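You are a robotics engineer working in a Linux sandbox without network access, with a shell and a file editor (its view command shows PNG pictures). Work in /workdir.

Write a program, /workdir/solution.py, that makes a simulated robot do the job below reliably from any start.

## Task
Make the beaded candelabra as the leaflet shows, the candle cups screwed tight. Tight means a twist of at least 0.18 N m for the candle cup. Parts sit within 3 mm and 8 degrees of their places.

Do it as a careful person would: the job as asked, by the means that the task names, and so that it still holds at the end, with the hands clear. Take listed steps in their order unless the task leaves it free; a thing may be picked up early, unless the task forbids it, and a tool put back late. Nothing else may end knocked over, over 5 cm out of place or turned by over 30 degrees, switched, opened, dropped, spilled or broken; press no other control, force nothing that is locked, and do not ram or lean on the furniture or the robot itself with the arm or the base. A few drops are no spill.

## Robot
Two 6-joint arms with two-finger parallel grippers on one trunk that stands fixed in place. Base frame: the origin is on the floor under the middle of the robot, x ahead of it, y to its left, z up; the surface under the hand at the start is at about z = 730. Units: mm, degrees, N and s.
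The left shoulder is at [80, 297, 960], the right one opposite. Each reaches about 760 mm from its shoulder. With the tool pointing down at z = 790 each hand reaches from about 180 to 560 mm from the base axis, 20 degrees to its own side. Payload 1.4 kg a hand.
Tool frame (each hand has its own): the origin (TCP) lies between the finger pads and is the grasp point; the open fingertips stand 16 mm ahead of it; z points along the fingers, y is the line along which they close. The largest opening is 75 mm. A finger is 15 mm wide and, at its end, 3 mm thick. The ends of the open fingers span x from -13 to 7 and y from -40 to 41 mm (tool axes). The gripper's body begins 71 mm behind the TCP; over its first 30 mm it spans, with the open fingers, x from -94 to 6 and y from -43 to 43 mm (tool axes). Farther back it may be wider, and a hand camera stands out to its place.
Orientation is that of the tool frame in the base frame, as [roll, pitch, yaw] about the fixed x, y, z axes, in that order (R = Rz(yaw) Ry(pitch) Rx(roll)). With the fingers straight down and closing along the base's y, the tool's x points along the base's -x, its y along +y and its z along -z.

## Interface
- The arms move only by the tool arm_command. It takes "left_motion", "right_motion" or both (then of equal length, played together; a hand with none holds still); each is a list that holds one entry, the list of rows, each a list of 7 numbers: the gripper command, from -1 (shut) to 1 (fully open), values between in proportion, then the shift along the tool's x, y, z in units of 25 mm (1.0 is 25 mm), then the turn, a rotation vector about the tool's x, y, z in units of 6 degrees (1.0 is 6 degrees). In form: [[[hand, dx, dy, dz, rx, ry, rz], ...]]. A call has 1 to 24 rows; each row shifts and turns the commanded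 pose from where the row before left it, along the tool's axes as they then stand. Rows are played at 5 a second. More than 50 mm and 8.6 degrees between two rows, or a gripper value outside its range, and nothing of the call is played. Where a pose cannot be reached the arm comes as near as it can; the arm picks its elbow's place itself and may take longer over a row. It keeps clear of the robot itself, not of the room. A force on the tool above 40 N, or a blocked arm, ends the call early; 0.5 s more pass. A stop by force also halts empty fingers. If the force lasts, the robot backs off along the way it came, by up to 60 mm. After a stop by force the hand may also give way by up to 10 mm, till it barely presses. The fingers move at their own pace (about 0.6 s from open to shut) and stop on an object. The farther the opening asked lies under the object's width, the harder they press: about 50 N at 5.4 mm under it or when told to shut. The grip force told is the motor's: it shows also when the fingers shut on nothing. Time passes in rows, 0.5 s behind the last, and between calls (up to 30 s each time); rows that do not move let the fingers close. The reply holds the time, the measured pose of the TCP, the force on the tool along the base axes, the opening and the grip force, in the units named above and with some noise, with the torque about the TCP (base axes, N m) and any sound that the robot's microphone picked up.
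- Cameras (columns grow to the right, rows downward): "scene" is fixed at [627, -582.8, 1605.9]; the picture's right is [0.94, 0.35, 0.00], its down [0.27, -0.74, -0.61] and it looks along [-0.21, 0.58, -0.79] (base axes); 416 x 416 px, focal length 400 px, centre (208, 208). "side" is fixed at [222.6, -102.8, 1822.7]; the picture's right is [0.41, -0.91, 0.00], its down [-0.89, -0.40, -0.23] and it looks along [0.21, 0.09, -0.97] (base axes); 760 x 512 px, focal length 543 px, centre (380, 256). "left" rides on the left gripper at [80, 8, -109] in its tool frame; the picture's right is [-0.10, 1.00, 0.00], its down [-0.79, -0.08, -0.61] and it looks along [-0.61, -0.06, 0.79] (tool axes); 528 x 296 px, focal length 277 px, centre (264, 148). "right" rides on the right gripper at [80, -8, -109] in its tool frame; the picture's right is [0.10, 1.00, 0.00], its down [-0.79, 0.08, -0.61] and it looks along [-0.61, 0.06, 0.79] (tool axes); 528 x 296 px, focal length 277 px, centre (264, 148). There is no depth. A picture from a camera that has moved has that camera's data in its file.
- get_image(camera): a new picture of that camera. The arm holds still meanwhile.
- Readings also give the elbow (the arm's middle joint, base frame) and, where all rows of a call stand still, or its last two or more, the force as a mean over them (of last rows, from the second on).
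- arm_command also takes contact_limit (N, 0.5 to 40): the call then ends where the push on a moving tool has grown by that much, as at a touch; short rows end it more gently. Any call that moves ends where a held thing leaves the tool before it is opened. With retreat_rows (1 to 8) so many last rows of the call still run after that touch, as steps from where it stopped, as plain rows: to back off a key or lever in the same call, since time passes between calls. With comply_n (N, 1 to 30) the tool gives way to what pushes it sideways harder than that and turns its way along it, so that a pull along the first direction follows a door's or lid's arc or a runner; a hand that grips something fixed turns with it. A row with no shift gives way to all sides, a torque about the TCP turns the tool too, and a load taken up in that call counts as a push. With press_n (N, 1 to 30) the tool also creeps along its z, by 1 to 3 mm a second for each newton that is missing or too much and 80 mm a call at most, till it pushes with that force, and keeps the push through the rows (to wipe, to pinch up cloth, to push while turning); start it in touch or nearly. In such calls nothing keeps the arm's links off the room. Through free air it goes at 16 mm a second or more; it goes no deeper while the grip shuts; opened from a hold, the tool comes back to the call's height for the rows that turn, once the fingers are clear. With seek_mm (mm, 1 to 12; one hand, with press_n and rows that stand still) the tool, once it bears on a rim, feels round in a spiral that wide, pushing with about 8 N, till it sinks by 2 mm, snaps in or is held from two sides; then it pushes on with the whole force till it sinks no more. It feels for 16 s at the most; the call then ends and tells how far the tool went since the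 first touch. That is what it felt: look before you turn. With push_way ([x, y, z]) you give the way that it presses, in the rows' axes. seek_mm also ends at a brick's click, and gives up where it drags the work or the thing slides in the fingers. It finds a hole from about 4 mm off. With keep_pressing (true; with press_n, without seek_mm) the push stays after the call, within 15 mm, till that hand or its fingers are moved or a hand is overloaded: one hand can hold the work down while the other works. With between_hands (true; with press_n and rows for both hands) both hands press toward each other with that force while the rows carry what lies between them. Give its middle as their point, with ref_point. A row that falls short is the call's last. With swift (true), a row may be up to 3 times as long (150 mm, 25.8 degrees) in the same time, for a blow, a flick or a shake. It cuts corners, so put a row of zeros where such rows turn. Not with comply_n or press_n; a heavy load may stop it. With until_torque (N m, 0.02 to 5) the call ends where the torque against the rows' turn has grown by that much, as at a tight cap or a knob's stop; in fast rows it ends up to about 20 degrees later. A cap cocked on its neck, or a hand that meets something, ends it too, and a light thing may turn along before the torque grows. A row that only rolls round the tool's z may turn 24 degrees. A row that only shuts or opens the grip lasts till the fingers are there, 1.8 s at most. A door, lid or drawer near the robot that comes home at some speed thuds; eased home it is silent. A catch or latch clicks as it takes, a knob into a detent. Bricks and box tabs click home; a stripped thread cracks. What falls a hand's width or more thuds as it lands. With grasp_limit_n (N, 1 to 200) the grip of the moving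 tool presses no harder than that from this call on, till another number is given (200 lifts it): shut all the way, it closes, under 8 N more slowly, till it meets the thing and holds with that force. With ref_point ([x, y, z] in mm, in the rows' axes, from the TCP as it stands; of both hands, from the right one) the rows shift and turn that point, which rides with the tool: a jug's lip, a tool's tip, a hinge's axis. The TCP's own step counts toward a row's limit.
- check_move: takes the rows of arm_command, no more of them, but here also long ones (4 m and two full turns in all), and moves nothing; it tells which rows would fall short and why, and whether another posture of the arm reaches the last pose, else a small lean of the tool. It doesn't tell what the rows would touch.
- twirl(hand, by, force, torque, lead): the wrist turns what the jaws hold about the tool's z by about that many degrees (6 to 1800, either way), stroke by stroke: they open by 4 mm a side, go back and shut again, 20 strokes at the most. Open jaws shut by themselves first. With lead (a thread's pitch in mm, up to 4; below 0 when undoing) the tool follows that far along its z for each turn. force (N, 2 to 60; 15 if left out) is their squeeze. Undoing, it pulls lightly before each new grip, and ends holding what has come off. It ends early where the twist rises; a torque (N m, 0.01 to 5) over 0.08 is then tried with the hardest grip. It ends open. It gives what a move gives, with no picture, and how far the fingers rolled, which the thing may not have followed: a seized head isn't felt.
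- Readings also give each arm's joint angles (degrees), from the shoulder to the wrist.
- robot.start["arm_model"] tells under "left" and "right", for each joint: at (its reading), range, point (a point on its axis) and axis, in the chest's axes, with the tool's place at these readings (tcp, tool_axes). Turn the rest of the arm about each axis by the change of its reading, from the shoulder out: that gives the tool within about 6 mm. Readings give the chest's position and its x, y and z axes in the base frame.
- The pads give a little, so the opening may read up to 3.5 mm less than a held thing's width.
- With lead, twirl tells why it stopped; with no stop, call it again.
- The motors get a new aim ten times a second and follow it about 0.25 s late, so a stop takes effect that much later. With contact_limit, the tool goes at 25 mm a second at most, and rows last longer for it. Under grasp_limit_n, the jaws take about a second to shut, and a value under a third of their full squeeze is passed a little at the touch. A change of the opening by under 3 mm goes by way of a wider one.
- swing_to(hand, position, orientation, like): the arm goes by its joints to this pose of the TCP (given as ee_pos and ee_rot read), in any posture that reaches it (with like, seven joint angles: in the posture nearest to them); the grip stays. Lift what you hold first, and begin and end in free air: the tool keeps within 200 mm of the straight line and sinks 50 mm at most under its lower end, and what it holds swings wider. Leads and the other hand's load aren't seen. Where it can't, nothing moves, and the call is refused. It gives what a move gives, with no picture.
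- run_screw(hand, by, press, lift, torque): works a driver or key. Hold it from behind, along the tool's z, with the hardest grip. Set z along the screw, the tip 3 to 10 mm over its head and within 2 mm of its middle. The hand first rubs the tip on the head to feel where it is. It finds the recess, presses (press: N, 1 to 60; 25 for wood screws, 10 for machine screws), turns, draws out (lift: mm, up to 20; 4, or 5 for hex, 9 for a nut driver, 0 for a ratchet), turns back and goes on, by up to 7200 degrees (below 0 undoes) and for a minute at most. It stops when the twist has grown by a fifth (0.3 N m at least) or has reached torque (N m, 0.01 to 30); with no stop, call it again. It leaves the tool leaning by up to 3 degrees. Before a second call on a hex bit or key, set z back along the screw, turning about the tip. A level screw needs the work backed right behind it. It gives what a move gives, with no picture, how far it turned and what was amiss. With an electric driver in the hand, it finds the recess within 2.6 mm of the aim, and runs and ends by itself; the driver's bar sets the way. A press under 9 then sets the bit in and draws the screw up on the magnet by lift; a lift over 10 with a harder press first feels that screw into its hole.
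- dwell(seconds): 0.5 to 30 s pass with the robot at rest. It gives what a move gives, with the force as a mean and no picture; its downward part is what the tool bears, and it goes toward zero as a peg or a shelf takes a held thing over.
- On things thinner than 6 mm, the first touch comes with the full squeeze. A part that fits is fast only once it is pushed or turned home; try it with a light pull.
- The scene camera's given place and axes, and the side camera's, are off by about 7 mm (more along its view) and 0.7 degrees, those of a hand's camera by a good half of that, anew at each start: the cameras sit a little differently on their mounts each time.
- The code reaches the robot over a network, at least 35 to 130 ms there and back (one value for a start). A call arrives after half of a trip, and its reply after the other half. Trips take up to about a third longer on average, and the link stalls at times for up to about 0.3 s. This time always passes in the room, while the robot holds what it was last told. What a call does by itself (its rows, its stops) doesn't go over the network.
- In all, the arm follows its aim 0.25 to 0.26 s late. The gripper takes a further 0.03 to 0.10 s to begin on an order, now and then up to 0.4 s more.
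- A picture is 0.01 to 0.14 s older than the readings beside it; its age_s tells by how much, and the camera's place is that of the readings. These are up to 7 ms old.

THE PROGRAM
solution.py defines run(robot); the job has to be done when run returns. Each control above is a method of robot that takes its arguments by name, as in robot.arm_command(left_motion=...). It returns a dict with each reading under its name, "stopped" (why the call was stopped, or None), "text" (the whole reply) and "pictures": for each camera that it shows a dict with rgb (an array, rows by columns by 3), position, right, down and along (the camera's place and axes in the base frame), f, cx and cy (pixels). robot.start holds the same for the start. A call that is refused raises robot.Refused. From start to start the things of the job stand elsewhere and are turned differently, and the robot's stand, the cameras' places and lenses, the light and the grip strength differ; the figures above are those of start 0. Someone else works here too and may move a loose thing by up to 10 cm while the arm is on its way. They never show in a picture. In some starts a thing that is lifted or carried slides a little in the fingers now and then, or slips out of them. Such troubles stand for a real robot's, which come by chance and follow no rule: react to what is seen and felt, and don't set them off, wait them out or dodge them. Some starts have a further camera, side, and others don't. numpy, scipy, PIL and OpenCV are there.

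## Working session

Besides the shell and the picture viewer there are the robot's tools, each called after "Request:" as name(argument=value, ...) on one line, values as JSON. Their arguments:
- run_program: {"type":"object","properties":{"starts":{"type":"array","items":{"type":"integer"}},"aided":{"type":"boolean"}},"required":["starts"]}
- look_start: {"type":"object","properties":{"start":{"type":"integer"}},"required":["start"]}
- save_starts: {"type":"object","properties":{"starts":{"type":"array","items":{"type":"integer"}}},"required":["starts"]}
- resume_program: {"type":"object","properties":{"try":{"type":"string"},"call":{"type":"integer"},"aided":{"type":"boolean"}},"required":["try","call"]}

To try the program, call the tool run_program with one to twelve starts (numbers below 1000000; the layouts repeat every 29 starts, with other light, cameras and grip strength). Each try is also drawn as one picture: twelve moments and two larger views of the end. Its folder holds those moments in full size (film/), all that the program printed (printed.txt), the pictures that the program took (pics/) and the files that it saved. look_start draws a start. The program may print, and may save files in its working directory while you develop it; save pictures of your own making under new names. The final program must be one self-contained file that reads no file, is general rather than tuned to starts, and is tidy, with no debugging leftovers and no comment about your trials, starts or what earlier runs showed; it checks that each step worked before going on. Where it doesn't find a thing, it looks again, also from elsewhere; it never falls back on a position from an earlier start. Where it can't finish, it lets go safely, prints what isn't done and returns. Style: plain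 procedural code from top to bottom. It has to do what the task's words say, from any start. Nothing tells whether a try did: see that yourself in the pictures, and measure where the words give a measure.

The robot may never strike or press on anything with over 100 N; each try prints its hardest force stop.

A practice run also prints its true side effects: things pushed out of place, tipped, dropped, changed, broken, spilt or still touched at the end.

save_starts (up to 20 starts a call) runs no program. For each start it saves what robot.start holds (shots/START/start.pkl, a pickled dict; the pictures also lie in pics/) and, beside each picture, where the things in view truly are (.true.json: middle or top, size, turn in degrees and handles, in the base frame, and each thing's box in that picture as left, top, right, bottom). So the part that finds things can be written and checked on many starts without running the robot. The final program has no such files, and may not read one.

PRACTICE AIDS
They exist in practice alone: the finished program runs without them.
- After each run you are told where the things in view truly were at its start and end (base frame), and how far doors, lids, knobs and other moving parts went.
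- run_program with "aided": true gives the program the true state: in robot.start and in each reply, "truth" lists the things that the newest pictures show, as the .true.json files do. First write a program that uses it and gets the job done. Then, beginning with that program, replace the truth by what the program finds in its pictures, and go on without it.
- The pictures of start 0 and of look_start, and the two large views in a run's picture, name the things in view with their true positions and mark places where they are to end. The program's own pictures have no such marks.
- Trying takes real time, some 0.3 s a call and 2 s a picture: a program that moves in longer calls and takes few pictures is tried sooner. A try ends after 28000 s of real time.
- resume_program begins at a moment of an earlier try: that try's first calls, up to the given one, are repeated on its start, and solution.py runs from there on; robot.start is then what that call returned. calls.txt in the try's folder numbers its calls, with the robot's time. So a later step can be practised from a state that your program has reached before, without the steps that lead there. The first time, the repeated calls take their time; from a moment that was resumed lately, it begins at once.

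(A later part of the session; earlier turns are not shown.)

View /workdir/pics/a.png

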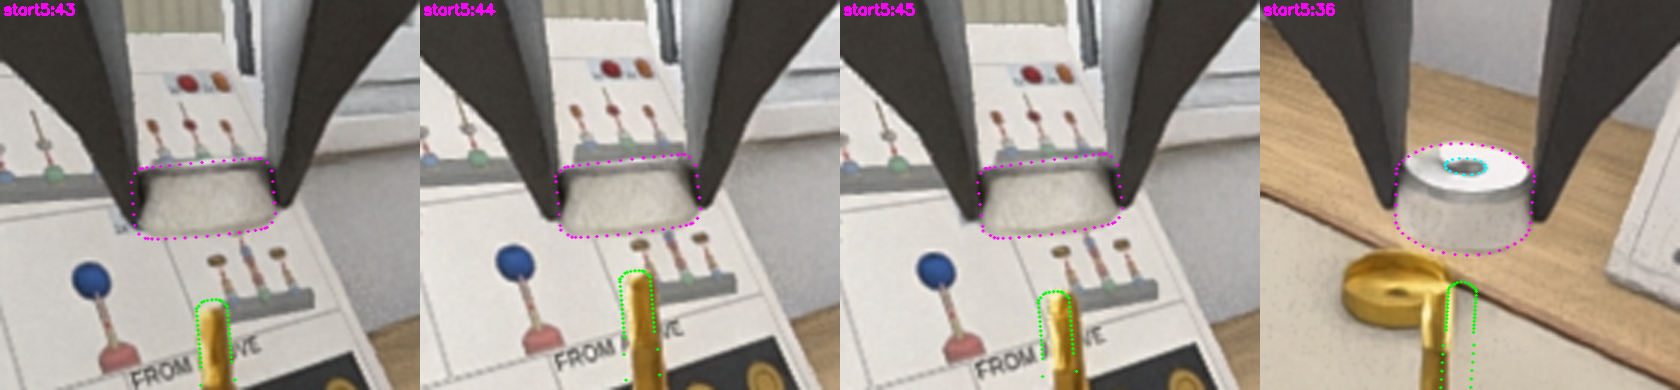

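Request:
run_program(starts=[1,3,5,6,11,15,16,18,21,27,31,36])

```text
start 1: the program ran to its end; ended at 188 s after 105 calls; force stops 0; side effects: none; picture: runs/013_start1/film.png
truly, at the start (base frame, mm): blue round bead middle [382.0, 180.0, 743.0], turned -56.0 degrees; white disc bead middle [555.0, -276.0, 745.0], turned 34.0 degrees; orange barrel bead middle [369.0, -24.0, 742.0], turned 57.0 degrees; drip dish middle [499.0, 299.0, 735.0], turned 110.0 degrees; green large round bead middle [645.0, -96.0, 752.0], turned -10.0 degrees; white disc bead middle [578.0, 161.0, 745.0], turned 178.0 degrees; red lantern bead middle [359.0, -126.0, 740.0], turned 45.0 degrees; orange barrel bead middle [412.0, 54.0, 751.0], turned 31.0 degrees; red lantern bead middle [646.0, -10.0, 749.0], turned -72.0 degrees; blue round bead middle [457.0, -47.0, 749.0], turned -16.0 degrees; drip dish middle [666.0, 277.0, 735.0], turned 106.0 degrees; blue round bead middle [453.0, -259.0, 749.0], turned -12.0 degrees; white disc bead middle [348.0, 70.0, 736.0], turned 14.0 degrees; orange barrel bead middle [574.0, -416.0, 742.0], turned 100.0 degrees; drip dish middle [537.0, -206.0, 744.0], turned 90.0 degrees; candle cup middle [444.0, -160.0, 757.0], turned -178.0 degrees
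truly, at the end (base frame, mm): blue round bead middle [382.0, 180.0, 743.0], turned -56.0 degrees; white disc bead middle [555.0, -276.0, 745.0], turned 34.0 degrees; orange barrel bead middle [369.0, -24.0, 742.0], turned 57.0 degrees; drip dish middle [499.0, 299.0, 735.0], turned 110.0 degrees; green large round bead middle [645.0, -96.0, 752.0], turned -10.0 degrees; white disc bead middle [578.0, 161.0, 745.0], turned 178.0 degrees; red lantern bead middle [359.0, -126.0, 740.0], turned 45.0 degrees; orange barrel bead middle [413.0, 54.0, 751.0], turned 31.0 degrees; red lantern bead middle [646.0, -10.0, 749.0], turned -72.0 degrees; blue round bead middle [457.0, -47.0, 749.0], turned -16.0 degrees; drip dish middle [666.0, 277.0, 735.0], turned 106.0 degrees; blue round bead middle [453.0, -259.0, 749.0], turned -12.0 degrees; white disc bead middle [348.0, 70.0, 736.0], turned 14.0 degrees; orange barrel bead middle [574.0, -416.0, 742.0], turned 100.0 degrees; drip dish middle [537.0, -206.0, 744.0], turned 90.0 degrees; candle cup middle [527.0, -53.0, 906.0], turned -171.0 degrees
end 187.6 {-1: [], 0: ['cup'], 1: []}

start 3: the program ran to its end; ended at 180 s after 94 calls; force stops 0; side effects: none; picture: runs/013_start3/film.png
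truly, at the start (base frame, mm): blue round bead middle [466.0, 219.0, 749.0], turned 87.0 degrees; white disc bead middle [702.0, -277.0, 736.0], turned 51.0 degrees; orange barrel bead middle [624.0, -8.0, 751.0], turned -90.0 degrees; drip dish middle [568.0, 409.0, 735.0], turned -41.0 degrees; green large round bead middle [436.0, -136.0, 752.0], turned -133.0 degrees; white disc bead middle [637.0, 99.0, 745.0], turned 104.0 degrees; red lantern bead middle [449.0, -30.0, 749.0], turned 20.0 degrees; orange barrel bead middle [414.0, 56.0, 751.0], turned 95.0 degrees; red lantern bead middle [612.0, -313.0, 740.0], turned -1.0 degrees; blue round bead middle [336.0, 73.0, 740.0], turned -50.0 degrees; drip dish middle [633.0, 163.0, 744.0], turned -79.0 degrees; blue round bead middle [344.0, 6.0, 740.0], turned -133.0 degrees; white disc bead middle [440.0, 136.0, 745.0], turned -146.0 degrees; orange barrel bead middle [794.0, -199.0, 742.0], turned 18.0 degrees; drip dish middle [516.0, -325.0, 735.0], turned 159.0 degrees; candle cup middle [359.0, -134.0, 748.0], turned -45.0 degrees
truly, at the end (base frame, mm): blue round bead middle [466.0, 219.0, 749.0], turned 87.0 degrees; white disc bead middle [702.0, -277.0, 736.0], turned 51.0 degrees; orange barrel bead middle [624.0, -8.0, 751.0], turned -90.0 degrees; drip dish middle [568.0, 409.0, 735.0], turned -41.0 degrees; green large round bead middle [436.0, -136.0, 752.0], turned -133.0 degrees; white disc bead middle [637.0, 99.0, 745.0], turned 104.0 degrees; red lantern bead middle [449.0, -30.0, 749.0], turned 20.0 degrees; orange barrel bead middle [414.0, 56.0, 751.0], turned 95.0 degrees; red lantern bead middle [612.0, -313.0, 740.0], turned -1.0 degrees; blue round bead middle [336.0,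 73.0, 740.0], turned -50.0 degrees; drip dish middle [633.0, 163.0, 744.0], turned -79.0 degrees; blue round bead middle [344.0, 6.0, 740.0], turned -133.0 degrees; white disc bead middle [440.0, 136.0, 745.0], turned -146.0 degrees; orange barrel bead middle [794.0, -199.0, 742.0], turned 18.0 degrees; drip dish middle [516.0, -325.0, 735.0], turned 159.0 degrees; candle cup middle [359.0, -134.0, 748.0], turned -45.0 degrees
end 180.2 {-1: [], 0: ['cup'], 1: []}

start 5: the program ran to its end; ended at 130 s after 108 calls; force stops 0; side effects: none; picture: runs/013_start5/film.png
truly, at the start (base frame, mm): blue round bead middle [421.0, 57.0, 749.0], turned 91.0 degrees; white disc bead middle [598.0, -134.0, 745.0], turned 105.0 degrees; orange barrel bead middle [460.0, -159.0, 751.0], turned 133.0 degrees; drip dish middle [346.0, 25.0, 735.0], turned 131.0 degrees; green large round bead middle [597.0, -299.0, 752.0], turned -104.0 degrees; white disc bead middle [743.0, 210.0, 736.0], turned -138.0 degrees; red lantern bead middle [455.0, -337.0, 749.0], turned -113.0 degrees; orange barrel bead middle [373.0, 191.0, 740.0], turned -81.0 degrees; red lantern bead middle [447.0, -96.0, 749.0], turned -103.0 degrees; blue round bead middle [487.0, 133.0, 749.0], turned 31.0 degrees; drip dish middle [635.0, 126.0, 744.0], turned -6.0 degrees; blue round bead middle [638.0, -187.0, 749.0], turned -64.0 degrees; white disc bead middle [438.0, 138.0, 745.0], turned 107.0 degrees; orange barrel bead middle [514.0, -209.0, 751.0], turned 54.0 degrees; drip dish middle [640.0, -404.0, 735.0], turned 35.0 degrees; candle cup middle [397.0, -414.0, 748.0], turned 67.0 degrees
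truly, at the end (base frame, mm): blue round bead middle [421.0, 57.0, 749.0], turned 91.0 degrees; white disc bead middle [598.0, -134.0, 745.0], turned 105.0 degrees; orange barrel bead middle [460.0, -159.0, 751.0], turned 133.0 degrees; drip dish middle [346.0, 25.0, 735.0], turned 131.0 degrees; green large round bead middle [597.0, -299.0, 752.0], turned -104.0 degrees; white disc bead middle [743.0, 210.0, 736.0], turned -138.0 degrees; red lantern bead middle [455.0, -337.0, 749.0], turned -113.0 degrees; orange barrel bead middle [373.0, 191.0, 740.0], turned -81.0 degrees; red lantern bead middle [447.0, -96.0, 749.0], turned -103.0 degrees; blue round bead middle [487.0, 133.0, 749.0], turned 31.0 degrees; drip dish middle [635.0, 126.0, 744.0], turned -6.0 degrees; blue round bead middle [638.0, -187.0, 749.0], turned -64.0 degrees; white disc bead middle [438.0, 138.0, 745.0], turned 107.0 degrees; orange barrel bead middle [514.0, -209.0, 751.0], turned 54.0 degrees; drip dish middle [640.0, -404.0, 735.0], turned 35.0 degrees; candle cup middle [528.0, -48.0, 910.0], turned 16.0 degrees
end 129.6 {-1: [], 0: ['cup'], 1: []}

start 6: the program ran to its end; ended at 432 s after 334 calls; force stops 0; side effects: candle base tipped; picture: runs/013_start6/film.png
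truly, at the start (base frame, mm): blue round bead middle [350.0, 43.0, 740.0], turned -76.0 degrees; white disc bead middle [557.0, -321.0, 736.0], turned 122.0 degrees; orange barrel bead middle [532.0, 313.0, 751.0], turned 134.0 degrees; drip dish middle [544.0, 414.0, 735.0], turned -173.0 degrees; green large round bead middle [380.0, -298.0, 743.0], turned -139.0 degrees; white disc bead middle [636.0, 44.0, 745.0], turned -90.0 degrees; red lantern bead middle [440.0, 38.0, 749.0], turned 178.0 degrees; orange barrel bead middle [698.0, 381.0, 742.0], turned 69.0 degrees; red lantern bead middle [382.0, -162.0, 742.0], turned 55.0 degrees; blue round bead middle [460.0, 393.0, 740.0], turned 67.0 degrees; drip dish middle [754.0, 298.0, 735.0], turned 44.0 degrees; blue round bead middle [730.0, -281.0, 740.0], turned -73.0 degrees; white disc bead middle [344.0, 239.0, 736.0], turned 75.0 degrees; orange barrel bead middle [414.0, -75.0, 751.0], turned -90.0 degrees; drip dish middle [476.0, -120.0, 744.0], turned 34.0 degrees; candle cup middle [649.0, -35.0, 757.0], turned 5.0 degrees
truly, at the end (base frame, mm): blue round bead middle [350.0, 43.0, 740.0], turned -76.0 degrees; white disc bead middle [557.0, -321.0, 736.0], turned 122.0 degrees; orange barrel bead middle [533.0, 313.0, 751.0], turned 134.0 degrees; drip dish middle [544.0, 414.0, 735.0], turned -173.0 degrees; green large round bead middle [380.0, -298.0, 743.0], turned -139.0 degrees; white disc bead middle [637.0, 44.0, 745.0], turned -90.0 degrees; red lantern bead middle [441.0, 38.0, 749.0], turned 178.0 degrees; orange barrel bead middle [698.0, 381.0, 742.0], turned 69.0 degrees; red lantern bead middle [382.0, -162.0, 742.0], turned 55.0 degrees; blue round bead middle [460.0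, 393.0, 740.0], turned 67.0 degrees; drip dish middle [754.0, 298.0, 735.0], turned 44.0 degrees; blue round bead middle [730.0, -281.0, 740.0], turned -73.0 degrees; white disc bead middle [344.0, 239.0, 736.0], turned 75.0 degrees; orange barrel bead middle [415.0, -75.0, 751.0], turned -90.0 degrees; drip dish middle [477.0, -120.0, 744.0], turned 34.0 degrees; candle cup middle [291.0, -45.0, 743.0], turned 101.0 degrees
end 431.8 {-1: [], 0: [], 1: []}

start 11: the program ran to its end; ended at 180 s after 93 calls; force stops 0; side effects: none; picture: runs/013_start11/film.png
truly, at the start (base frame, mm): blue round bead middle [353.0, 161.0, 740.0], turned -83.0 degrees; white disc bead middle [536.0, -164.0, 745.0], turned 55.0 degrees; orange barrel bead middle [420.0, 168.0, 751.0], turned 126.0 degrees; drip dish middle [740.0, 293.0, 735.0], turned 171.0 degrees; green large round bead middle [337.0, -25.0, 743.0], turned -81.0 degrees; white disc bead middle [425.0, 404.0, 736.0], turned 116.0 degrees; red lantern bead middle [443.0, -227.0, 749.0], turned -159.0 degrees; orange barrel bead middle [629.0, 270.0, 751.0], turned 38.0 degrees; red lantern bead middle [295.0, -93.0, 740.0], turned 5.0 degrees; blue round bead middle [551.0, 255.0, 749.0], turned 103.0 degrees; drip dish middle [426.0, 243.0, 744.0], turned 49.0 degrees; blue round bead middle [387.0, -297.0, 740.0], turned -65.0 degrees; white disc bead middle [446.0, -99.0, 745.0], turned 12.0 degrees; orange barrel bead middle [502.0, -214.0, 751.0], turned 12.0 degrees; drip dish middle [637.0, -329.0, 735.0], turned 134.0 degrees; candle cup middle [608.0, -133.0, 757.0], turned -173.0 degrees
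truly, at the end (base frame, mm): blue round bead middle [353.0, 161.0, 740.0], turned -83.0 degrees; white disc bead middle [536.0, -164.0, 745.0], turned 55.0 degrees; orange barrel bead middle [420.0, 168.0, 751.0], turned 126.0 degrees; drip dish middle [740.0, 293.0, 735.0], turned 171.0 degrees; green large round bead middle [337.0, -25.0, 743.0], turned -81.0 degrees; white disc bead middle [425.0, 404.0, 736.0], turned 116.0 degrees; red lantern bead middle [443.0, -227.0, 749.0], turned -159.0 degrees; orange barrel bead middle [629.0, 270.0, 751.0], turned 38.0 degrees; red lantern bead middle [295.0, -93.0, 740.0], turned 5.0 degrees; blue round bead middle [551.0, 255.0, 749.0], turned 103.0 degrees; drip dish middle [426.0, 243.0, 744.0], turned 49.0 degrees; blue round bead middle [387.0, -297.0, 740.0], turned -65.0 degrees; white disc bead middle [446.0, -99.0, 745.0], turned 12.0 degrees; orange barrel bead middle [502.0, -214.0, 751.0], turned 12.0 degrees; drip dish middle [637.0, -329.0, 735.0], turned 134.0 degrees; candle cup middle [608.0, -133.0, 757.0], turned -173.0 degrees
end 180.3 {-1: [], 0: ['cup'], 1: []}

start 15: the program ran to its end; ended at 175 s after 93 calls; force stops 0; side effects: none; picture: runs/013_start15/film.png
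truly, at the start (base frame, mm): blue round bead middle [444.0, 359.0, 749.0], turned -116.0 degrees; white disc bead middle [344.0, -204.0, 736.0], turned 167.0 degrees; orange barrel bead middle [615.0, 44.0, 751.0], turned -66.0 degrees; drip dish middle [595.0, 450.0, 735.0], turned 69.0 degrees; green large round bead middle [589.0, -221.0, 746.0], turned 80.0 degrees; white disc bead middle [328.0, 272.0, 736.0], turned -97.0 degrees; red lantern bead middle [428.0, -173.0, 749.0], turned -90.0 degrees; orange barrel bead middle [608.0, 340.0, 751.0], turned -2.0 degrees; red lantern bead middle [333.0, -130.0, 740.0], turned 31.0 degrees; blue round bead middle [362.0, 184.0, 740.0], turned 148.0 degrees; drip dish middle [463.0, 452.0, 735.0], turned 87.0 degrees; blue round bead middle [611.0, -104.0, 749.0], turned 62.0 degrees; white disc bead middle [440.0, 227.0, 745.0], turned -9.0 degrees; orange barrel bead middle [620.0, -11.0, 751.0], turned -58.0 degrees; drip dish middle [435.0, -86.0, 744.0], turned -40.0 degrees; candle cup middle [726.0, -152.0, 748.0], turned 88.0 degrees
truly, at the end (base frame, mm): blue round bead middle [444.0, 359.0, 749.0], turned -117.0 degrees; white disc bead middle [344.0, -204.0, 736.0], turned 167.0 degrees; orange barrel bead middle [615.0, 44.0, 751.0], turned -66.0 degrees; drip dish middle [595.0, 450.0, 735.0], turned 69.0 degrees; green large round bead middle [590.0, -221.0, 745.0], turned 79.0 degrees; white disc bead middle [328.0, 272.0, 736.0], turned -97.0 degrees; red lantern bead middle [428.0, -173.0, 749.0], turned -90.0 degrees; orange barrel bead middle [608.0, 340.0, 751.0], turned -2.0 degrees; red lantern bead middle [333.0, -130.0, 740.0], turned 31.0 degrees; blue round bead middle [362.0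, 184.0, 740.0], turned 148.0 degrees; drip dish middle [463.0, 452.0, 735.0], turned 87.0 degrees; blue round bead middle [611.0, -104.0, 749.0], turned 62.0 degrees; white disc bead middle [440.0, 227.0, 745.0], turned -9.0 degrees; orange barrel bead middle [620.0, -11.0, 751.0], turned -58.0 degrees; drip dish middle [435.0, -86.0, 744.0], turned -41.0 degrees; candle cup middle [726.0, -152.0, 748.0], turned 88.0 degrees
end 174.7 {-1: [], 0: ['cup'], 1: []}

start 16: the program ran to its end; ended at 183 s after 99 calls; force stops 0; side effects: none; picture: runs/013_start16/film.png
truly, at the start (base frame, mm): blue round bead middle [643.0, 34.0, 749.0], turned -160.0 degrees; white disc bead middle [738.0, -247.0, 736.0], turned 17.0 degrees; orange barrel bead middle [765.0, 302.0, 742.0], turned -117.0 degrees; drip dish middle [634.0, 171.0, 744.0], turned 156.0 degrees; green large round bead middle [503.0, -299.0, 743.0], turned -48.0 degrees; white disc bead middle [438.0, 245.0, 745.0], turned 74.0 degrees; red lantern bead middle [353.0, 119.0, 740.0], turned 35.0 degrees; orange barrel bead middle [574.0, 270.0, 751.0], turned -93.0 degrees; red lantern bead middle [459.0, 157.0, 749.0], turned -168.0 degrees; blue round bead middle [706.0, 336.0, 740.0], turned 124.0 degrees; drip dish middle [331.0, -40.0, 735.0], turned -97.0 degrees; blue round bead middle [626.0, -153.0, 749.0], turned -66.0 degrees; white disc bead middle [574.0, 383.0, 736.0], turned 133.0 degrees; orange barrel bead middle [383.0, -304.0, 742.0], turned 112.0 degrees; drip dish middle [432.0, -137.0, 744.0], turned -27.0 degrees; candle cup middle [576.0, -298.0, 748.0], turned -132.0 degrees
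truly, at the end (base frame, mm): blue round bead middle [643.0, 34.0, 749.0], turned -160.0 degrees; white disc bead middle [738.0, -247.0, 736.0], turned 17.0 degrees; orange barrel bead middle [765.0, 302.0, 742.0], turned -117.0 degrees; drip dish middle [634.0, 171.0, 744.0], turned 156.0 degrees; green large round bead middle [503.0, -299.0, 743.0], turned -48.0 degrees; white disc bead middle [438.0, 245.0, 745.0], turned 74.0 degrees; red lantern bead middle [353.0, 119.0, 740.0], turned 35.0 degrees; orange barrel bead middle [574.0, 270.0, 751.0], turned -93.0 degrees; red lantern bead middle [459.0, 157.0, 749.0], turned -168.0 degrees; blue round bead middle [706.0, 336.0, 740.0], turned 124.0 degrees; drip dish middle [331.0, -40.0, 735.0], turned -97.0 degrees; blue round bead middle [626.0, -153.0, 749.0], turned -66.0 degrees; white disc bead middle [574.0, 383.0, 736.0], turned 133.0 degrees; orange barrel bead middle [383.0, -304.0, 742.0], turned 112.0 degrees; drip dish middle [432.0, -137.0, 744.0], turned -27.0 degrees; candle cup middle [576.0, -298.0, 748.0], turned -132.0 degrees
end 183.2 {-1: [], 0: ['cup'], 1: []}

start 18: the program ran to its end; ended at 175 s after 91 calls; force stops 0; side effects: none; picture: runs/013_start18/film.png
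truly, at the start (base frame, mm): blue round bead middle [431.0, -47.0, 749.0], turned -81.0 degrees; white disc bead middle [321.0, -62.0, 736.0], turned 157.0 degrees; orange barrel bead middle [476.0, 366.0, 742.0], turned -73.0 degrees; drip dish middle [567.0, 281.0, 744.0], turned -107.0 degrees; green large round bead middle [452.0, -172.0, 752.0], turned 100.0 degrees; white disc bead middle [416.0, 302.0, 745.0], turned -73.0 degrees; red lantern bead middle [519.0, -225.0, 749.0], turned 24.0 degrees; orange barrel bead middle [561.0, 372.0, 740.0], turned 177.0 degrees; red lantern bead middle [629.0, 119.0, 749.0], turned -15.0 degrees; blue round bead middle [379.0, 43.0, 740.0], turned 127.0 degrees; drip dish middle [342.0, 119.0, 735.0], turned -62.0 degrees; blue round bead middle [593.0, -101.0, 749.0], turned 4.0 degrees; white disc bead middle [442.0, 171.0, 745.0], turned 30.0 degrees; orange barrel bead middle [568.0, -324.0, 742.0], turned 164.0 degrees; drip dish middle [624.0, -34.0, 744.0], turned -104.0 degrees; candle cup middle [444.0, -228.0, 757.0], turned 34.0 degrees
truly, at the end (base frame, mm): blue round bead middle [431.0, -47.0, 749.0], turned -81.0 degrees; white disc bead middle [321.0, -62.0, 736.0], turned 157.0 degrees; orange barrel bead middle [476.0, 366.0, 742.0], turned -73.0 degrees; drip dish middle [567.0, 281.0, 744.0], turned -107.0 degrees; green large round bead middle [452.0, -172.0, 752.0], turned 100.0 degrees; white disc bead middle [416.0, 302.0, 745.0], turned -73.0 degrees; red lantern bead middle [519.0, -225.0, 749.0], turned 24.0 degrees; orange barrel bead middle [561.0, 372.0, 740.0], turned 177.0 degrees; red lantern bead middle [629.0, 119.0, 749.0], turned -15.0 degrees; blue round bead middle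 [379.0, 43.0, 740.0], turned 127.0 degrees; drip dish middle [342.0, 119.0, 735.0], turned -62.0 degrees; blue round bead middle [593.0, -101.0, 749.0], turned 4.0 degrees; white disc bead middle [442.0, 171.0, 745.0], turned 30.0 degrees; orange barrel bead middle [568.0, -324.0, 742.0], turned 164.0 degrees; drip dish middle [624.0, -34.0, 744.0], turned -105.0 degrees; candle cup middle [444.0, -228.0, 757.0], turned 34.0 degrees
end 174.6 {-1: [], 0: ['cup'], 1: []}

start 21: the program ran to its end; ended at 193 s after 109 calls; force stops 0; side effects: none; picture: runs/013_start21/film.png
truly, at the start (base frame, mm): blue round bead middle [687.0, -32.0, 749.0], turned 102.0 degrees; white disc bead middle [488.0, -359.0, 736.0], turned 170.0 degrees; orange barrel bead middle [580.0, 170.0, 751.0], turned 1.0 degrees; drip dish middle [474.0, 236.0, 744.0], turned 126.0 degrees; green large round bead middle [691.0, -322.0, 743.0], turned -154.0 degrees; white disc bead middle [668.0, 24.0, 745.0], turned -31.0 degrees; red lantern bead middle [397.0, -13.0, 740.0], turned 165.0 degrees; orange barrel bead middle [421.0, 327.0, 742.0], turned -119.0 degrees; red lantern bead middle [352.0, -172.0, 740.0], turned 35.0 degrees; blue round bead middle [474.0, 163.0, 749.0], turned 52.0 degrees; drip dish middle [677.0, 367.0, 735.0], turned 151.0 degrees; blue round bead middle [548.0, -364.0, 740.0], turned 13.0 degrees; white disc bead middle [498.0, 337.0, 736.0], turned -159.0 degrees; orange barrel bead middle [534.0, -273.0, 751.0], turned 91.0 degrees; drip dish middle [546.0, -225.0, 744.0], turned -4.0 degrees; candle cup middle [484.0, -138.0, 757.0], turned 111.0 degrees
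truly, at the end (base frame, mm): blue round bead middle [687.0, -32.0, 749.0], turned 102.0 degrees; white disc bead middle [488.0, -359.0, 736.0], turned 170.0 degrees; orange barrel bead middle [580.0, 170.0, 751.0], turned 1.0 degrees; drip dish middle [473.0, 236.0, 744.0], turned 126.0 degrees; green large round bead middle [691.0, -322.0, 743.0], turned -154.0 degrees; white disc bead middle [668.0, 24.0, 745.0], turned -31.0 degrees; red lantern bead middle [397.0, -13.0, 740.0], turned 165.0 degrees; orange barrel bead middle [421.0, 327.0, 742.0], turned -119.0 degrees; red lantern bead middle [352.0, -172.0, 740.0], turned 35.0 degrees; blue round bead middle [474.0, 163.0, 749.0], turned 52.0 degrees; drip dish middle [677.0, 367.0, 735.0], turned 151.0 degrees; blue round bead middle [548.0, -364.0, 740.0], turned 13.0 degrees; white disc bead middle [498.0, 337.0, 736.0], turned -159.0 degrees; orange barrel bead middle [534.0, -273.0, 751.0], turned 91.0 degrees; drip dish middle [546.0, -225.0, 744.0], turned -4.0 degrees; candle cup middle [565.0, 2.0, 906.0], turned 116.0 degrees
end 193.1 {-1: [], 0: ['cup'], 1: []}

start 27: the program ran to its end; ended at 140 s after 72 calls; force stops 0; side effects: none; picture: runs/013_start27/film.png
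truly, at the start (base frame, mm): blue round bead middle [471.0, 234.0, 749.0], turned -50.0 degrees; white disc bead middle [631.0, -223.0, 745.0], turned -142.0 degrees; orange barrel bead middle [336.0, 153.0, 742.0], turned -172.0 degrees; drip dish middle [510.0, 342.0, 735.0], turned -39.0 degrees; green large round bead middle [357.0, -174.0, 743.0], turned 51.0 degrees; white disc bead middle [642.0, 38.0, 745.0], turned -42.0 degrees; red lantern bead middle [604.0, -102.0, 749.0], turned 11.0 degrees; orange barrel bead middle [414.0, 225.0, 751.0], turned 47.0 degrees; red lantern bead middle [698.0, -323.0, 740.0], turned 127.0 degrees; blue round bead middle [707.0, 257.0, 740.0], turned -142.0 degrees; drip dish middle [548.0, 204.0, 744.0], turned -105.0 degrees; blue round bead middle [428.0, -283.0, 749.0], turned 77.0 degrees; white disc bead middle [427.0, -178.0, 745.0], turned 142.0 degrees; orange barrel bead middle [419.0, -368.0, 742.0], turned 23.0 degrees; drip dish middle [335.0, -70.0, 735.0], turned 110.0 degrees; candle cup middle [596.0, -286.0, 757.0], turned 97.0 degrees
truly, at the end (base frame, mm): blue round bead middle [471.0, 234.0, 749.0], turned -50.0 degrees; white disc bead middle [631.0, -223.0, 745.0], turned -142.0 degrees; orange barrel bead middle [336.0, 153.0, 742.0], turned -172.0 degrees; drip dish middle [510.0, 342.0, 735.0], turned -39.0 degrees; green large round bead middle [357.0, -174.0, 743.0], turned 51.0 degrees; white disc bead middle [642.0, 38.0, 745.0], turned -42.0 degrees; red lantern bead middle [604.0, -102.0, 749.0], turned 11.0 degrees; orange barrel bead middle [414.0, 225.0, 751.0], turned 47.0 degrees; red lantern bead middle [698.0, -323.0, 740.0], turned 127.0 degrees; blue round bead middle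 [707.0, 257.0, 740.0], turned -142.0 degrees; drip dish middle [548.0, 204.0, 744.0], turned -105.0 degrees; blue round bead middle [428.0, -283.0, 749.0], turned 77.0 degrees; white disc bead middle [427.0, -178.0, 745.0], turned 142.0 degrees; orange barrel bead middle [419.0, -368.0, 742.0], turned 23.0 degrees; drip dish middle [335.0, -70.0, 735.0], turned 110.0 degrees; candle cup middle [596.0, -286.0, 757.0], turned 97.0 degrees
end 139.7 {-1: [], 0: ['cup'], 1: []}

start 31: the program ran to its end; ended at 176 s after 93 calls; force stops 0; side effects: none; picture: runs/013_start31/film.png
truly, at the start (base frame, mm): blue round bead middle [593.0, 95.0, 749.0], turned 103.0 degrees; white disc bead middle [321.0, -224.0, 736.0], turned 176.0 degrees; orange barrel bead middle [373.0, 123.0, 742.0], turned -62.0 degrees; drip dish middle [436.0, 103.0, 744.0], turned -90.0 degrees; green large round bead middle [632.0, -301.0, 752.0], turned -77.0 degrees; white disc bead middle [474.0, 311.0, 736.0], turned -112.0 degrees; red lantern bead middle [546.0, -207.0, 749.0], turned -7.0 degrees; orange barrel bead middle [632.0, -48.0, 751.0], turned -105.0 degrees; red lantern bead middle [443.0, -198.0, 749.0], turned -9.0 degrees; blue round bead middle [542.0, 212.0, 749.0], turned 8.0 degrees; drip dish middle [358.0, 37.0, 735.0], turned 112.0 degrees; blue round bead middle [436.0, -390.0, 740.0], turned -11.0 degrees; white disc bead middle [452.0, 202.0, 745.0], turned -177.0 degrees; orange barrel bead middle [360.0, -94.0, 742.0], turned -48.0 degrees; drip dish middle [437.0, -123.0, 744.0], turned 127.0 degrees; candle cup middle [274.0, -139.0, 748.0], turned -155.0 degrees
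truly, at the end (base frame, mm): blue round bead middle [593.0, 95.0, 749.0], turned 103.0 degrees; white disc bead middle [321.0, -224.0, 736.0], turned 176.0 degrees; orange barrel bead middle [373.0, 123.0, 742.0], turned -62.0 degrees; drip dish middle [436.0, 103.0, 744.0], turned -90.0 degrees; green large round bead middle [632.0, -301.0, 752.0], turned -77.0 degrees; white disc bead middle [474.0, 311.0, 736.0], turned -112.0 degrees; red lantern bead middle [546.0, -207.0, 749.0], turned -7.0 degrees; orange barrel bead middle [632.0, -48.0, 751.0], turned -105.0 degrees; red lantern bead middle [443.0, -198.0, 749.0], turned -9.0 degrees; blue round bead middle [542.0, 212.0, 749.0], turned 8.0 degrees; drip dish middle [358.0, 37.0, 735.0], turned 112.0 degrees; blue round bead middle [436.0, -390.0, 740.0], turned -11.0 degrees; white disc bead middle [452.0, 202.0, 745.0], turned -177.0 degrees; orange barrel bead middle [360.0, -94.0, 742.0], turned -48.0 degrees; drip dish middle [437.0, -123.0, 744.0], turned 127.0 degrees; candle cup middle [274.0, -139.0, 748.0], turned -155.0 degrees
end 176.4 {-1: [], 0: ['cup'], 1: []}

start 36: the program ran to its end; ended at 182 s after 101 calls; force stops 0; side effects: candle cup1 is still touched; picture: runs/013_start36/film.png
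truly, at the start (base frame, mm): blue round bead middle [627.0, -107.0, 749.0], turned 91.0 degrees; white disc bead middle [308.0, -232.0, 736.0], turned 68.0 degrees; orange barrel bead middle [413.0, -37.0, 751.0], turned -117.0 degrees; drip dish middle [631.0, 93.0, 744.0], turned 112.0 degrees; green large round bead middle [553.0, -375.0, 743.0], turned -146.0 degrees; white disc bead middle [624.0, 320.0, 736.0], turned -136.0 degrees; red lantern bead middle [628.0, -426.0, 740.0], turned 83.0 degrees; orange barrel bead middle [618.0, 194.0, 751.0], turned -174.0 degrees; red lantern bead middle [460.0, -170.0, 749.0], turned -176.0 degrees; blue round bead middle [486.0, 314.0, 740.0], turned -176.0 degrees; drip dish middle [338.0, -21.0, 735.0], turned -18.0 degrees; blue round bead middle [461.0, -94.0, 749.0], turned 12.0 degrees; white disc bead middle [427.0, 169.0, 745.0], turned 10.0 degrees; orange barrel bead middle [429.0, -332.0, 751.0], turned 31.0 degrees; drip dish middle [355.0, -98.0, 735.0], turned 80.0 degrees; candle cup middle [508.0, -427.0, 748.0], turned -110.0 degrees
truly, at the end (base frame, mm): blue round bead middle [627.0, -107.0, 749.0], turned 91.0 degrees; white disc bead middle [308.0, -232.0, 736.0], turned 68.0 degrees; orange barrel bead middle [414.0, -37.0, 751.0], turned -117.0 degrees; drip dish middle [632.0, 93.0, 744.0], turned 112.0 degrees; green large round bead middle [553.0, -375.0, 743.0], turned -146.0 degrees; white disc bead middle [624.0, 320.0, 736.0], turned -136.0 degrees; red lantern bead middle [628.0, -426.0, 740.0], turned 83.0 degrees; orange barrel bead middle [619.0, 194.0, 751.0], turned -174.0 degrees; red lantern bead middle [458.0, -170.0, 749.0], turned -170.0 degrees; blue round bead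 middle [486.0, 314.0, 740.0], turned -176.0 degrees; drip dish middle [338.0, -21.0, 735.0], turned -18.0 degrees; blue round bead middle [452.0, -90.0, 749.0], turned 8.0 degrees; white disc bead middle [428.0, 169.0, 745.0], turned 10.0 degrees; orange barrel bead middle [429.0, -332.0, 751.0], turned 31.0 degrees; drip dish middle [355.0, -98.0, 735.0], turned 80.0 degrees; candle cup middle [508.0, -427.0, 748.0], turned -110.0 degrees
end 181.9 {-1: [], 0: ['cup'], 1: []}
```

```bash
cd /workdir && ls && ls dev && wc -l dev/*.py && ls runs | tail -20
```

```text
dev
pics
runs
shots
solution.py
start0
arm.py
bases.pkl
bases.py
build.sh
cal.py
cal0.py
cal1.py
cal2.py
cal3.py
cal4.py
cal_old.py
colstat.py
common.py
crops.py
dbg.py
e1.py
e2.py
e3.py
far.py
fing.py
geo.py
geo2.py
job.py
kin.py
known.py
lg.py
lib0.py
mk.py
mov.py
mx.py
off.py
old
plan.py
pnp0.py
reach.py
refit.py
rep.py
sheet.py
show.py
sv.py
t1.py
t2.py
t3.py
t4.py
v1.py
v2.py
v3.py
v4.py
v5.py
v6.py
vis.py
vis0.py
vis_old.py
w1.py
w10.py
w11.py
w12.py
w13.py
w14.py
w2.py
w3.py
w4.py
w5.py
w6.py
w7.py
w8.py
w9.py
x1.py
x2.py
x3.py
xlib.py
   149 dev/arm.py
    18 dev/bases.py
   311 dev/cal.py
    53 dev/cal0.py
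    22 dev/cal1.py
    48 dev/cal2.py
    66 dev/cal3.py
    16 dev/cal4.py
   217 dev/cal_old.py
    38 dev/colstat.py
    10 dev/common.py
    20 dev/crops.py
    66 dev/dbg.py
    44 dev/e1.py
    43 dev/e2.py
    10 dev/e3.py
     9 dev/far.py
    15 dev/fing.py
    29 dev/geo.py
    36 dev/geo2.py
   311 dev/job.py
    27 dev/kin.py
     1 dev/known.py
    20 dev/lg.py
    71 dev/lib0.py
    22 dev/mk.py
   106 dev/mov.py
    11 dev/mx.py
    22 dev/off.py
   268 dev/plan.py
    19 dev/pnp0.py
    34 dev/reach.py
    15 dev/refit.py
    18 dev/rep.py
     6 dev/sheet.py
    11 dev/show.py
   162 dev/sv.py
    16 dev/t1.py
    16 dev/t2.py
    26 dev/t3.py
    29 dev/t4.py
     5 dev/v1.py
    19 dev/v2.py
    34 dev/v3.py
    15 dev/v4.py
    20 dev/v5.py
    22 dev/v6.py
   304 dev/vis.py
    66 dev/vis0.py
   283 dev/vis_old.py
    12 dev/w1.py
    32 dev/w10.py
    14 dev/w11.py
    15 dev/w12.py
    24 dev/w13.py
    14 dev/w14.py
     6 dev/w2.py
     8 dev/w3.py
     9 dev/w4.py
    17 dev/w5.py
    12 dev/w6.py
    24 dev/w7.py
    19 dev/w8.py
    10 dev/w9.py
     3 dev/x1.py
    45 dev/x2.py
    21 dev/x3.py
    27 dev/xlib.py
  3511 total
011_start3
011_start31
011_start36
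011_start5
011_start6
012_start0
012_start17
012_start5
013_start1
013_start11
013_start15
013_start16
013_start18
013_start21
013_start27
013_start3
013_start31
013_start36
013_start5
013_start6
```

```bash
cd /workdir && cat dev/arm.py dev/mov.py
```

```text
import itertools
from types import SimpleNamespace

import cv2
import numpy as np
from scipy.optimize import least_squares
from scipy.spatial.transform import Rotation

UP = np.array([0.0, 0.0, 1.0])
CROSS = np.array([np.cross(np.eye(3), axis) for axis in np.eye(3)])

# ---------------------------------------------------------------- arm model

FLANGE = np.array([[0.0, 0, 1], [0, 1, 0], [-1, 0, 0]])
WRIST_TO_TCP = np.array([44.0, 0, 166.3])
# Expected size of each error of an arm: joint zeros, place and lean of its foot,
# joint gains, sag, and the place and turn of its camera.
SPREAD = np.array([0.7, 0.7, 0.8, 4, 2.5, 3] + [1.5] * 3 + [0.5] * 2 + [0.4] * 6 + [0.8] * 3 + [4] * 3 + [0.4] * 3)
USUAL = np.array([0, 0.3, 0.3] + [0] * 7 + [-0.55] + [0] * 4 + [-0.2, 0] + [0.2, 0.05, 0.38] + [0] * 6)
LIMITS = np.array([(-100, 100), (-20, 110), (20, 170), (-80, 84), (-80, 80), (-114, 114)])


def turn(vector):
    """Rotation matrix (or matrices) of a rotation vector in degrees."""
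    return Rotation.from_rotvec(vector, degrees=True).as_matrix()


def about(axis, angle):
    """Rotation matrix (or matrices) about the x, y or z axis."""
    angle = np.radians(angle)[..., None, None]
    return np.eye(3) + np.sin(angle) * CROSS[axis] + (1 - np.cos(angle)) * (CROSS[axis] @ CROSS[axis])


def angle_of(R):
    return Rotation.from_matrix(R).as_rotvec(degrees=True)


def attitude(heading, tilt):
    """Tool axes with level jaws, the fingers leaning from straight down toward heading."""
    return about(2, heading) @ about(1, -tilt) @ np.diag([-1.0, 1, -1])


def heading_of(R):
    return np.degrees(np.arctan2(-R[0, 1], R[1, 1]))


def ahead_of(R):
    """The level direction in which the tool faces."""
    return about(2, heading_of(R))[:, 0]


def forward(arm, q):
    """Nominal pose of the TCP for joint angles q (one set or many)."""
    q = np.moveaxis(q, -1, 0)
    R = about(2, q[0])
    p = arm.shoulder + R @ [20, 0, 0]
    for angle, link in ((q[1], [0, 0, 264]), (q[2] - 90, [245, 0, 60]), (q[3], [74, 0, 0])):
        R = R @ about(1, angle)
        p = p + R @ link
    R = R @ about(2, q[4]) @ about(0, q[5]) @ FLANGE
    return p + R @ WRIST_TO_TCP, R


def inverse(arm, p, R):
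    """Nominal joint angles for a pose; a pose too far away gives the stretched arm."""
    w = p - arm.shoulder - R @ WRIST_TO_TCP
    swing = np.arctan2(w[1], w[0])
    M = about(2, -np.degrees(swing)) @ R
    yaw, pitch = np.arcsin(M[1, 2]), np.arctan2(-M[2, 2], M[0, 2])
    N = (about(1, np.degrees(pitch)) @ about(2, np.degrees(yaw))).T @ M
    u, v = np.hypot(w[0], w[1]) - 20 - 74 * np.cos(pitch), w[2] + 74 * np.sin(pitch)
    upper, fore = 264, np.hypot(245, 60)
    bend = np.arccos(np.clip((u * u + v * v - upper ** 2 - fore ** 2) / (2 * upper * fore), -1, 1))
    lift = np.arctan2(u, v) - np.arctan2(fore * np.sin(bend), upper + fore * np.cos(bend))
    elbow = bend + np.arctan2(60, 245)
    return np.degrees([swing, lift, elbow, pitch - lift - elbow + np.pi / 2, yaw, np.arctan2(N[1, 0], -N[2, 0])])


def true_joints(q, errors):
    level = np.radians(np.cumsum(q[..., 1:4], -1) - [0, 90, 90])
    hand = np.cos(level[..., 2])
    fore = np.cos(level[..., 1] - 0.24) + 0.3 * hand
    q = q + errors[:6] + errors[11:17] * (q - [0, 25, 85, 50, 0, 0]) / 50
    q[..., 1:4] += errors[17:20] * np.stack([np.sin(level[..., 0]) + 0.7 * fore - 1, fore - 1, hand - 0.3], -1)
    return q


def true_pose(arm, q, errors):
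    """Where the tool truly is when its joints read q."""
    lean = turn([errors[9], errors[10], 0])
    p, R = forward(arm, true_joints(q, errors))
    middle = forward(arm, true_joints(arm.middle, errors))[0]
    return (p - middle) @ lean.T + forward(arm, arm.middle)[0] + errors[6:9], lean @ R


def camera_pose(arm, q, errors):
    p, R = true_pose(arm, q, errors)
    return p + R @ (arm.mount[0] + errors[20:23]), R @ arm.mount[1] @ turn(errors[23:26])


def within_limits(q, margin=0):
    return bool(np.all(np.abs(q - LIMITS.mean(1)) < np.ptp(LIMITS, axis=1) / 2 - margin))


def joints_for(arm, p, R, margin=0):
    """Joint readings at which the tool truly has this pose, or None if it is out of reach."""
    q = inverse(arm, p, R)
    if not within_limits(q, -3):
        return None
    for _ in range(8):
        reached = true_pose(arm, q, arm.errors)
        if np.linalg.norm(reached[0] - p) < 0.1 and np.abs(reached[1] - R).max() < 0.001:
            return q if within_limits(q, margin) and within_limits(true_joints(q, arm.errors), margin) else None
        goal = forward(arm, q)
        q = inverse(arm, goal[0] + p - reached[0], R @ reached[1].T @ goal[1])
    return None


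def reading(reply, name):
    return (np.array(reply[name + "_ee_pos"]),
            Rotation.from_euler("xyz", reply[name + "_ee_rot"], degrees=True).as_matrix())


def given_camera(picture):
    axes = np.array([picture["right"], picture["down"], picture["along"]]).T
    return np.array(picture["position"]), Rotation.from_matrix(axes).as_matrix()


def make_arm(robot, name):
    side = 1 if name == "left" else -1
    p, R = reading(robot.start, name)
    place, axes = given_camera(robot.start["pictures"][name])
    arm = SimpleNamespace(robot=robot, name=name, side=side, shoulder=np.array([60.0, 300 * side, 960]),
                          mount=(R.T @ (place - p), R.T @ axes), errors=USUAL,
                          aim=(p, R), grip=1.0, reply=robot.start)
    arm.middle = inverse(arm, np.array([420.0, 280 * side, 850]), attitude(0, 0))
    return arm


def joints_now(arm):
    return inverse(arm, *reading(arm.reply, arm.name))


def pose_now(arm):
    return true_pose(arm, joints_now(arm), arm.errors)


def pose_aimed(arm):
    return true_pose(arm, inverse(arm, *arm.aim), arm.errors)


# ---------------------------------------------------------------- moving

def gap_between(first, last):
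    """Shift and turn from one pose to another, in the first one's axes."""
    return first[1].T @ (last[0] - first[0]), angle_of(first[1].T @ last[1])


def steps_between(first, last, count):
    spin = gap_between(first, last)[1]
    return [(first[0] + (last[0] - first[0]) * s, first[1] @ turn(spin * s)) for s in np.arange(1, count + 1) / count]


def play(arm, poses, **options):
    """Send the hand through nominal poses, as a rule one a row. Tells why it stopped early, else None."""
    steps = [arm.aim]
    for pose in poses:
        shift, spin = np.linalg.norm(gap_between(steps[-1], pose), axis=1)
        steps += steps_between(steps[-1], pose, int(max(shift / 48, spin / 8.4)) + 1)
    for first in range(0, len(steps) - 1, 24):
        path = steps[first:first + 25]
        rows = [[float(value) for value in (arm.grip, *shift / 25, *spin / 6)]
                for shift, spin in map(gap_between, path, path[1:])]
        arm.reply = arm.robot.arm_command(**{arm.name + "_motion": [rows]}, **options)
        stop = arm.reply["stopped"] or ("out of reach" if "out of reach" in arm.reply["text"] else None)
        arm.aim = path[-1]
        if stop:
            p, R = reading(arm.reply, arm.name)
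            arm.aim = p, (nearest_on(path, p, R)[1] if "on the row's line" in stop else R)
            return stop
    return None


def nearest_on(path, p, R):
    """The pose along a path of poses that lies nearest to the given one."""
    steps = path[:1] + [step for first, last in zip(path, path[1:]) for step in steps_between(first, last, 20)]
    return min(steps, key=lambda step: np.sum((step[0] - p) ** 2) + 1e4 * np.sum((step[1] - R) ** 2))


def resync(arm):
    """Correct the reckoned aim, which stops leave uncertain: in free air it lies close to the reading."""
    p, R = reading(arm.reply, arm.name)
    shift, spin = gap_between((p, R), arm.aim)
    arm.aim = p + R @ np.clip(shift, -1.5, 1.5), R @ turn(np.clip(spin, -0.7, 0.7))


def swing(arm, q):
    """Move by the joints, through free air, to the readings q."""
    start = inverse(arm, *arm.aim)
    for count in itertools.count(1):
        p, R = forward(arm, np.linspace(start, q, count + 1))
        spins = angle_of(np.swapaxes(R[:-1], 1, 2) @ R[1:])
        if np.linalg.norm(np.diff(p, axis=0), axis=1).max() < 40 and np.linalg.norm(spins, axis=1).max() < 8:
            halt = play(arm, list(zip(p[1:], R[1:])))
            resync(arm)
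            return halt


def follow(arm, poses, **options):
    """Move the tool through true poses, as far as they can be reached."""
    path = [joints_for(arm, p, R, margin=-1) for p, R in poses]
    halt = play(arm, [forward(arm, q) for q in path if q is not None], **options)
    return halt or ("out of reach" if path[-1] is None else None)


def line(arm, p, R=None, pace=20, **options):
    """Move the TCP in a straight line to a true pose."""
    start = pose_aimed(arm)
    goal = p, start[1] if R is None else R
    shift, spin = np.linalg.norm(gap_between(start, goal), axis=1)
    return follow(arm, steps_between(start, goal, int(max(shift / pace, spin / 7)) + 1), **options)


def steer(arm, point, goal):
    """Move so that a point of the tool frame comes to a goal, allowing for how the arm now trails its aim."""
    p, R = pose_now(arm)
    return line(arm, pose_aimed(arm)[0] + goal - p - R @ point)


def sink(arm, depth, force, pace=5):
    """Go straight down, at the most until something pushes back with this force."""
    return line(arm, pose_aimed(arm)[0] - depth * UP, pace=pace, contact_limit=force)


def withdraw(arm, up, back):
    """Draw the hand up and back into free air, or further back where it can't rise."""
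    p, R = pose_aimed(arm)
    goals = [p + up * UP - (back + more) * ahead_of(R) for more in (0, 15, 30)] + [p - (back + 20) * ahead_of(R)]
    line(arm, next((goal for goal in goals if joints_for(arm, goal, R) is not None), goals[0]), pace=15)
    resync(arm)


def shut_jaws(arm):
    arm.grip = -1.0
    play(arm, [arm.aim])


def open_jaws(arm, opening):
    arm.grip = opening / 37.5 - 1
    play(arm, [arm.aim] * 2)
    resync(arm)


def width(arm):
    return arm.reply[arm.name + "_width"]
```

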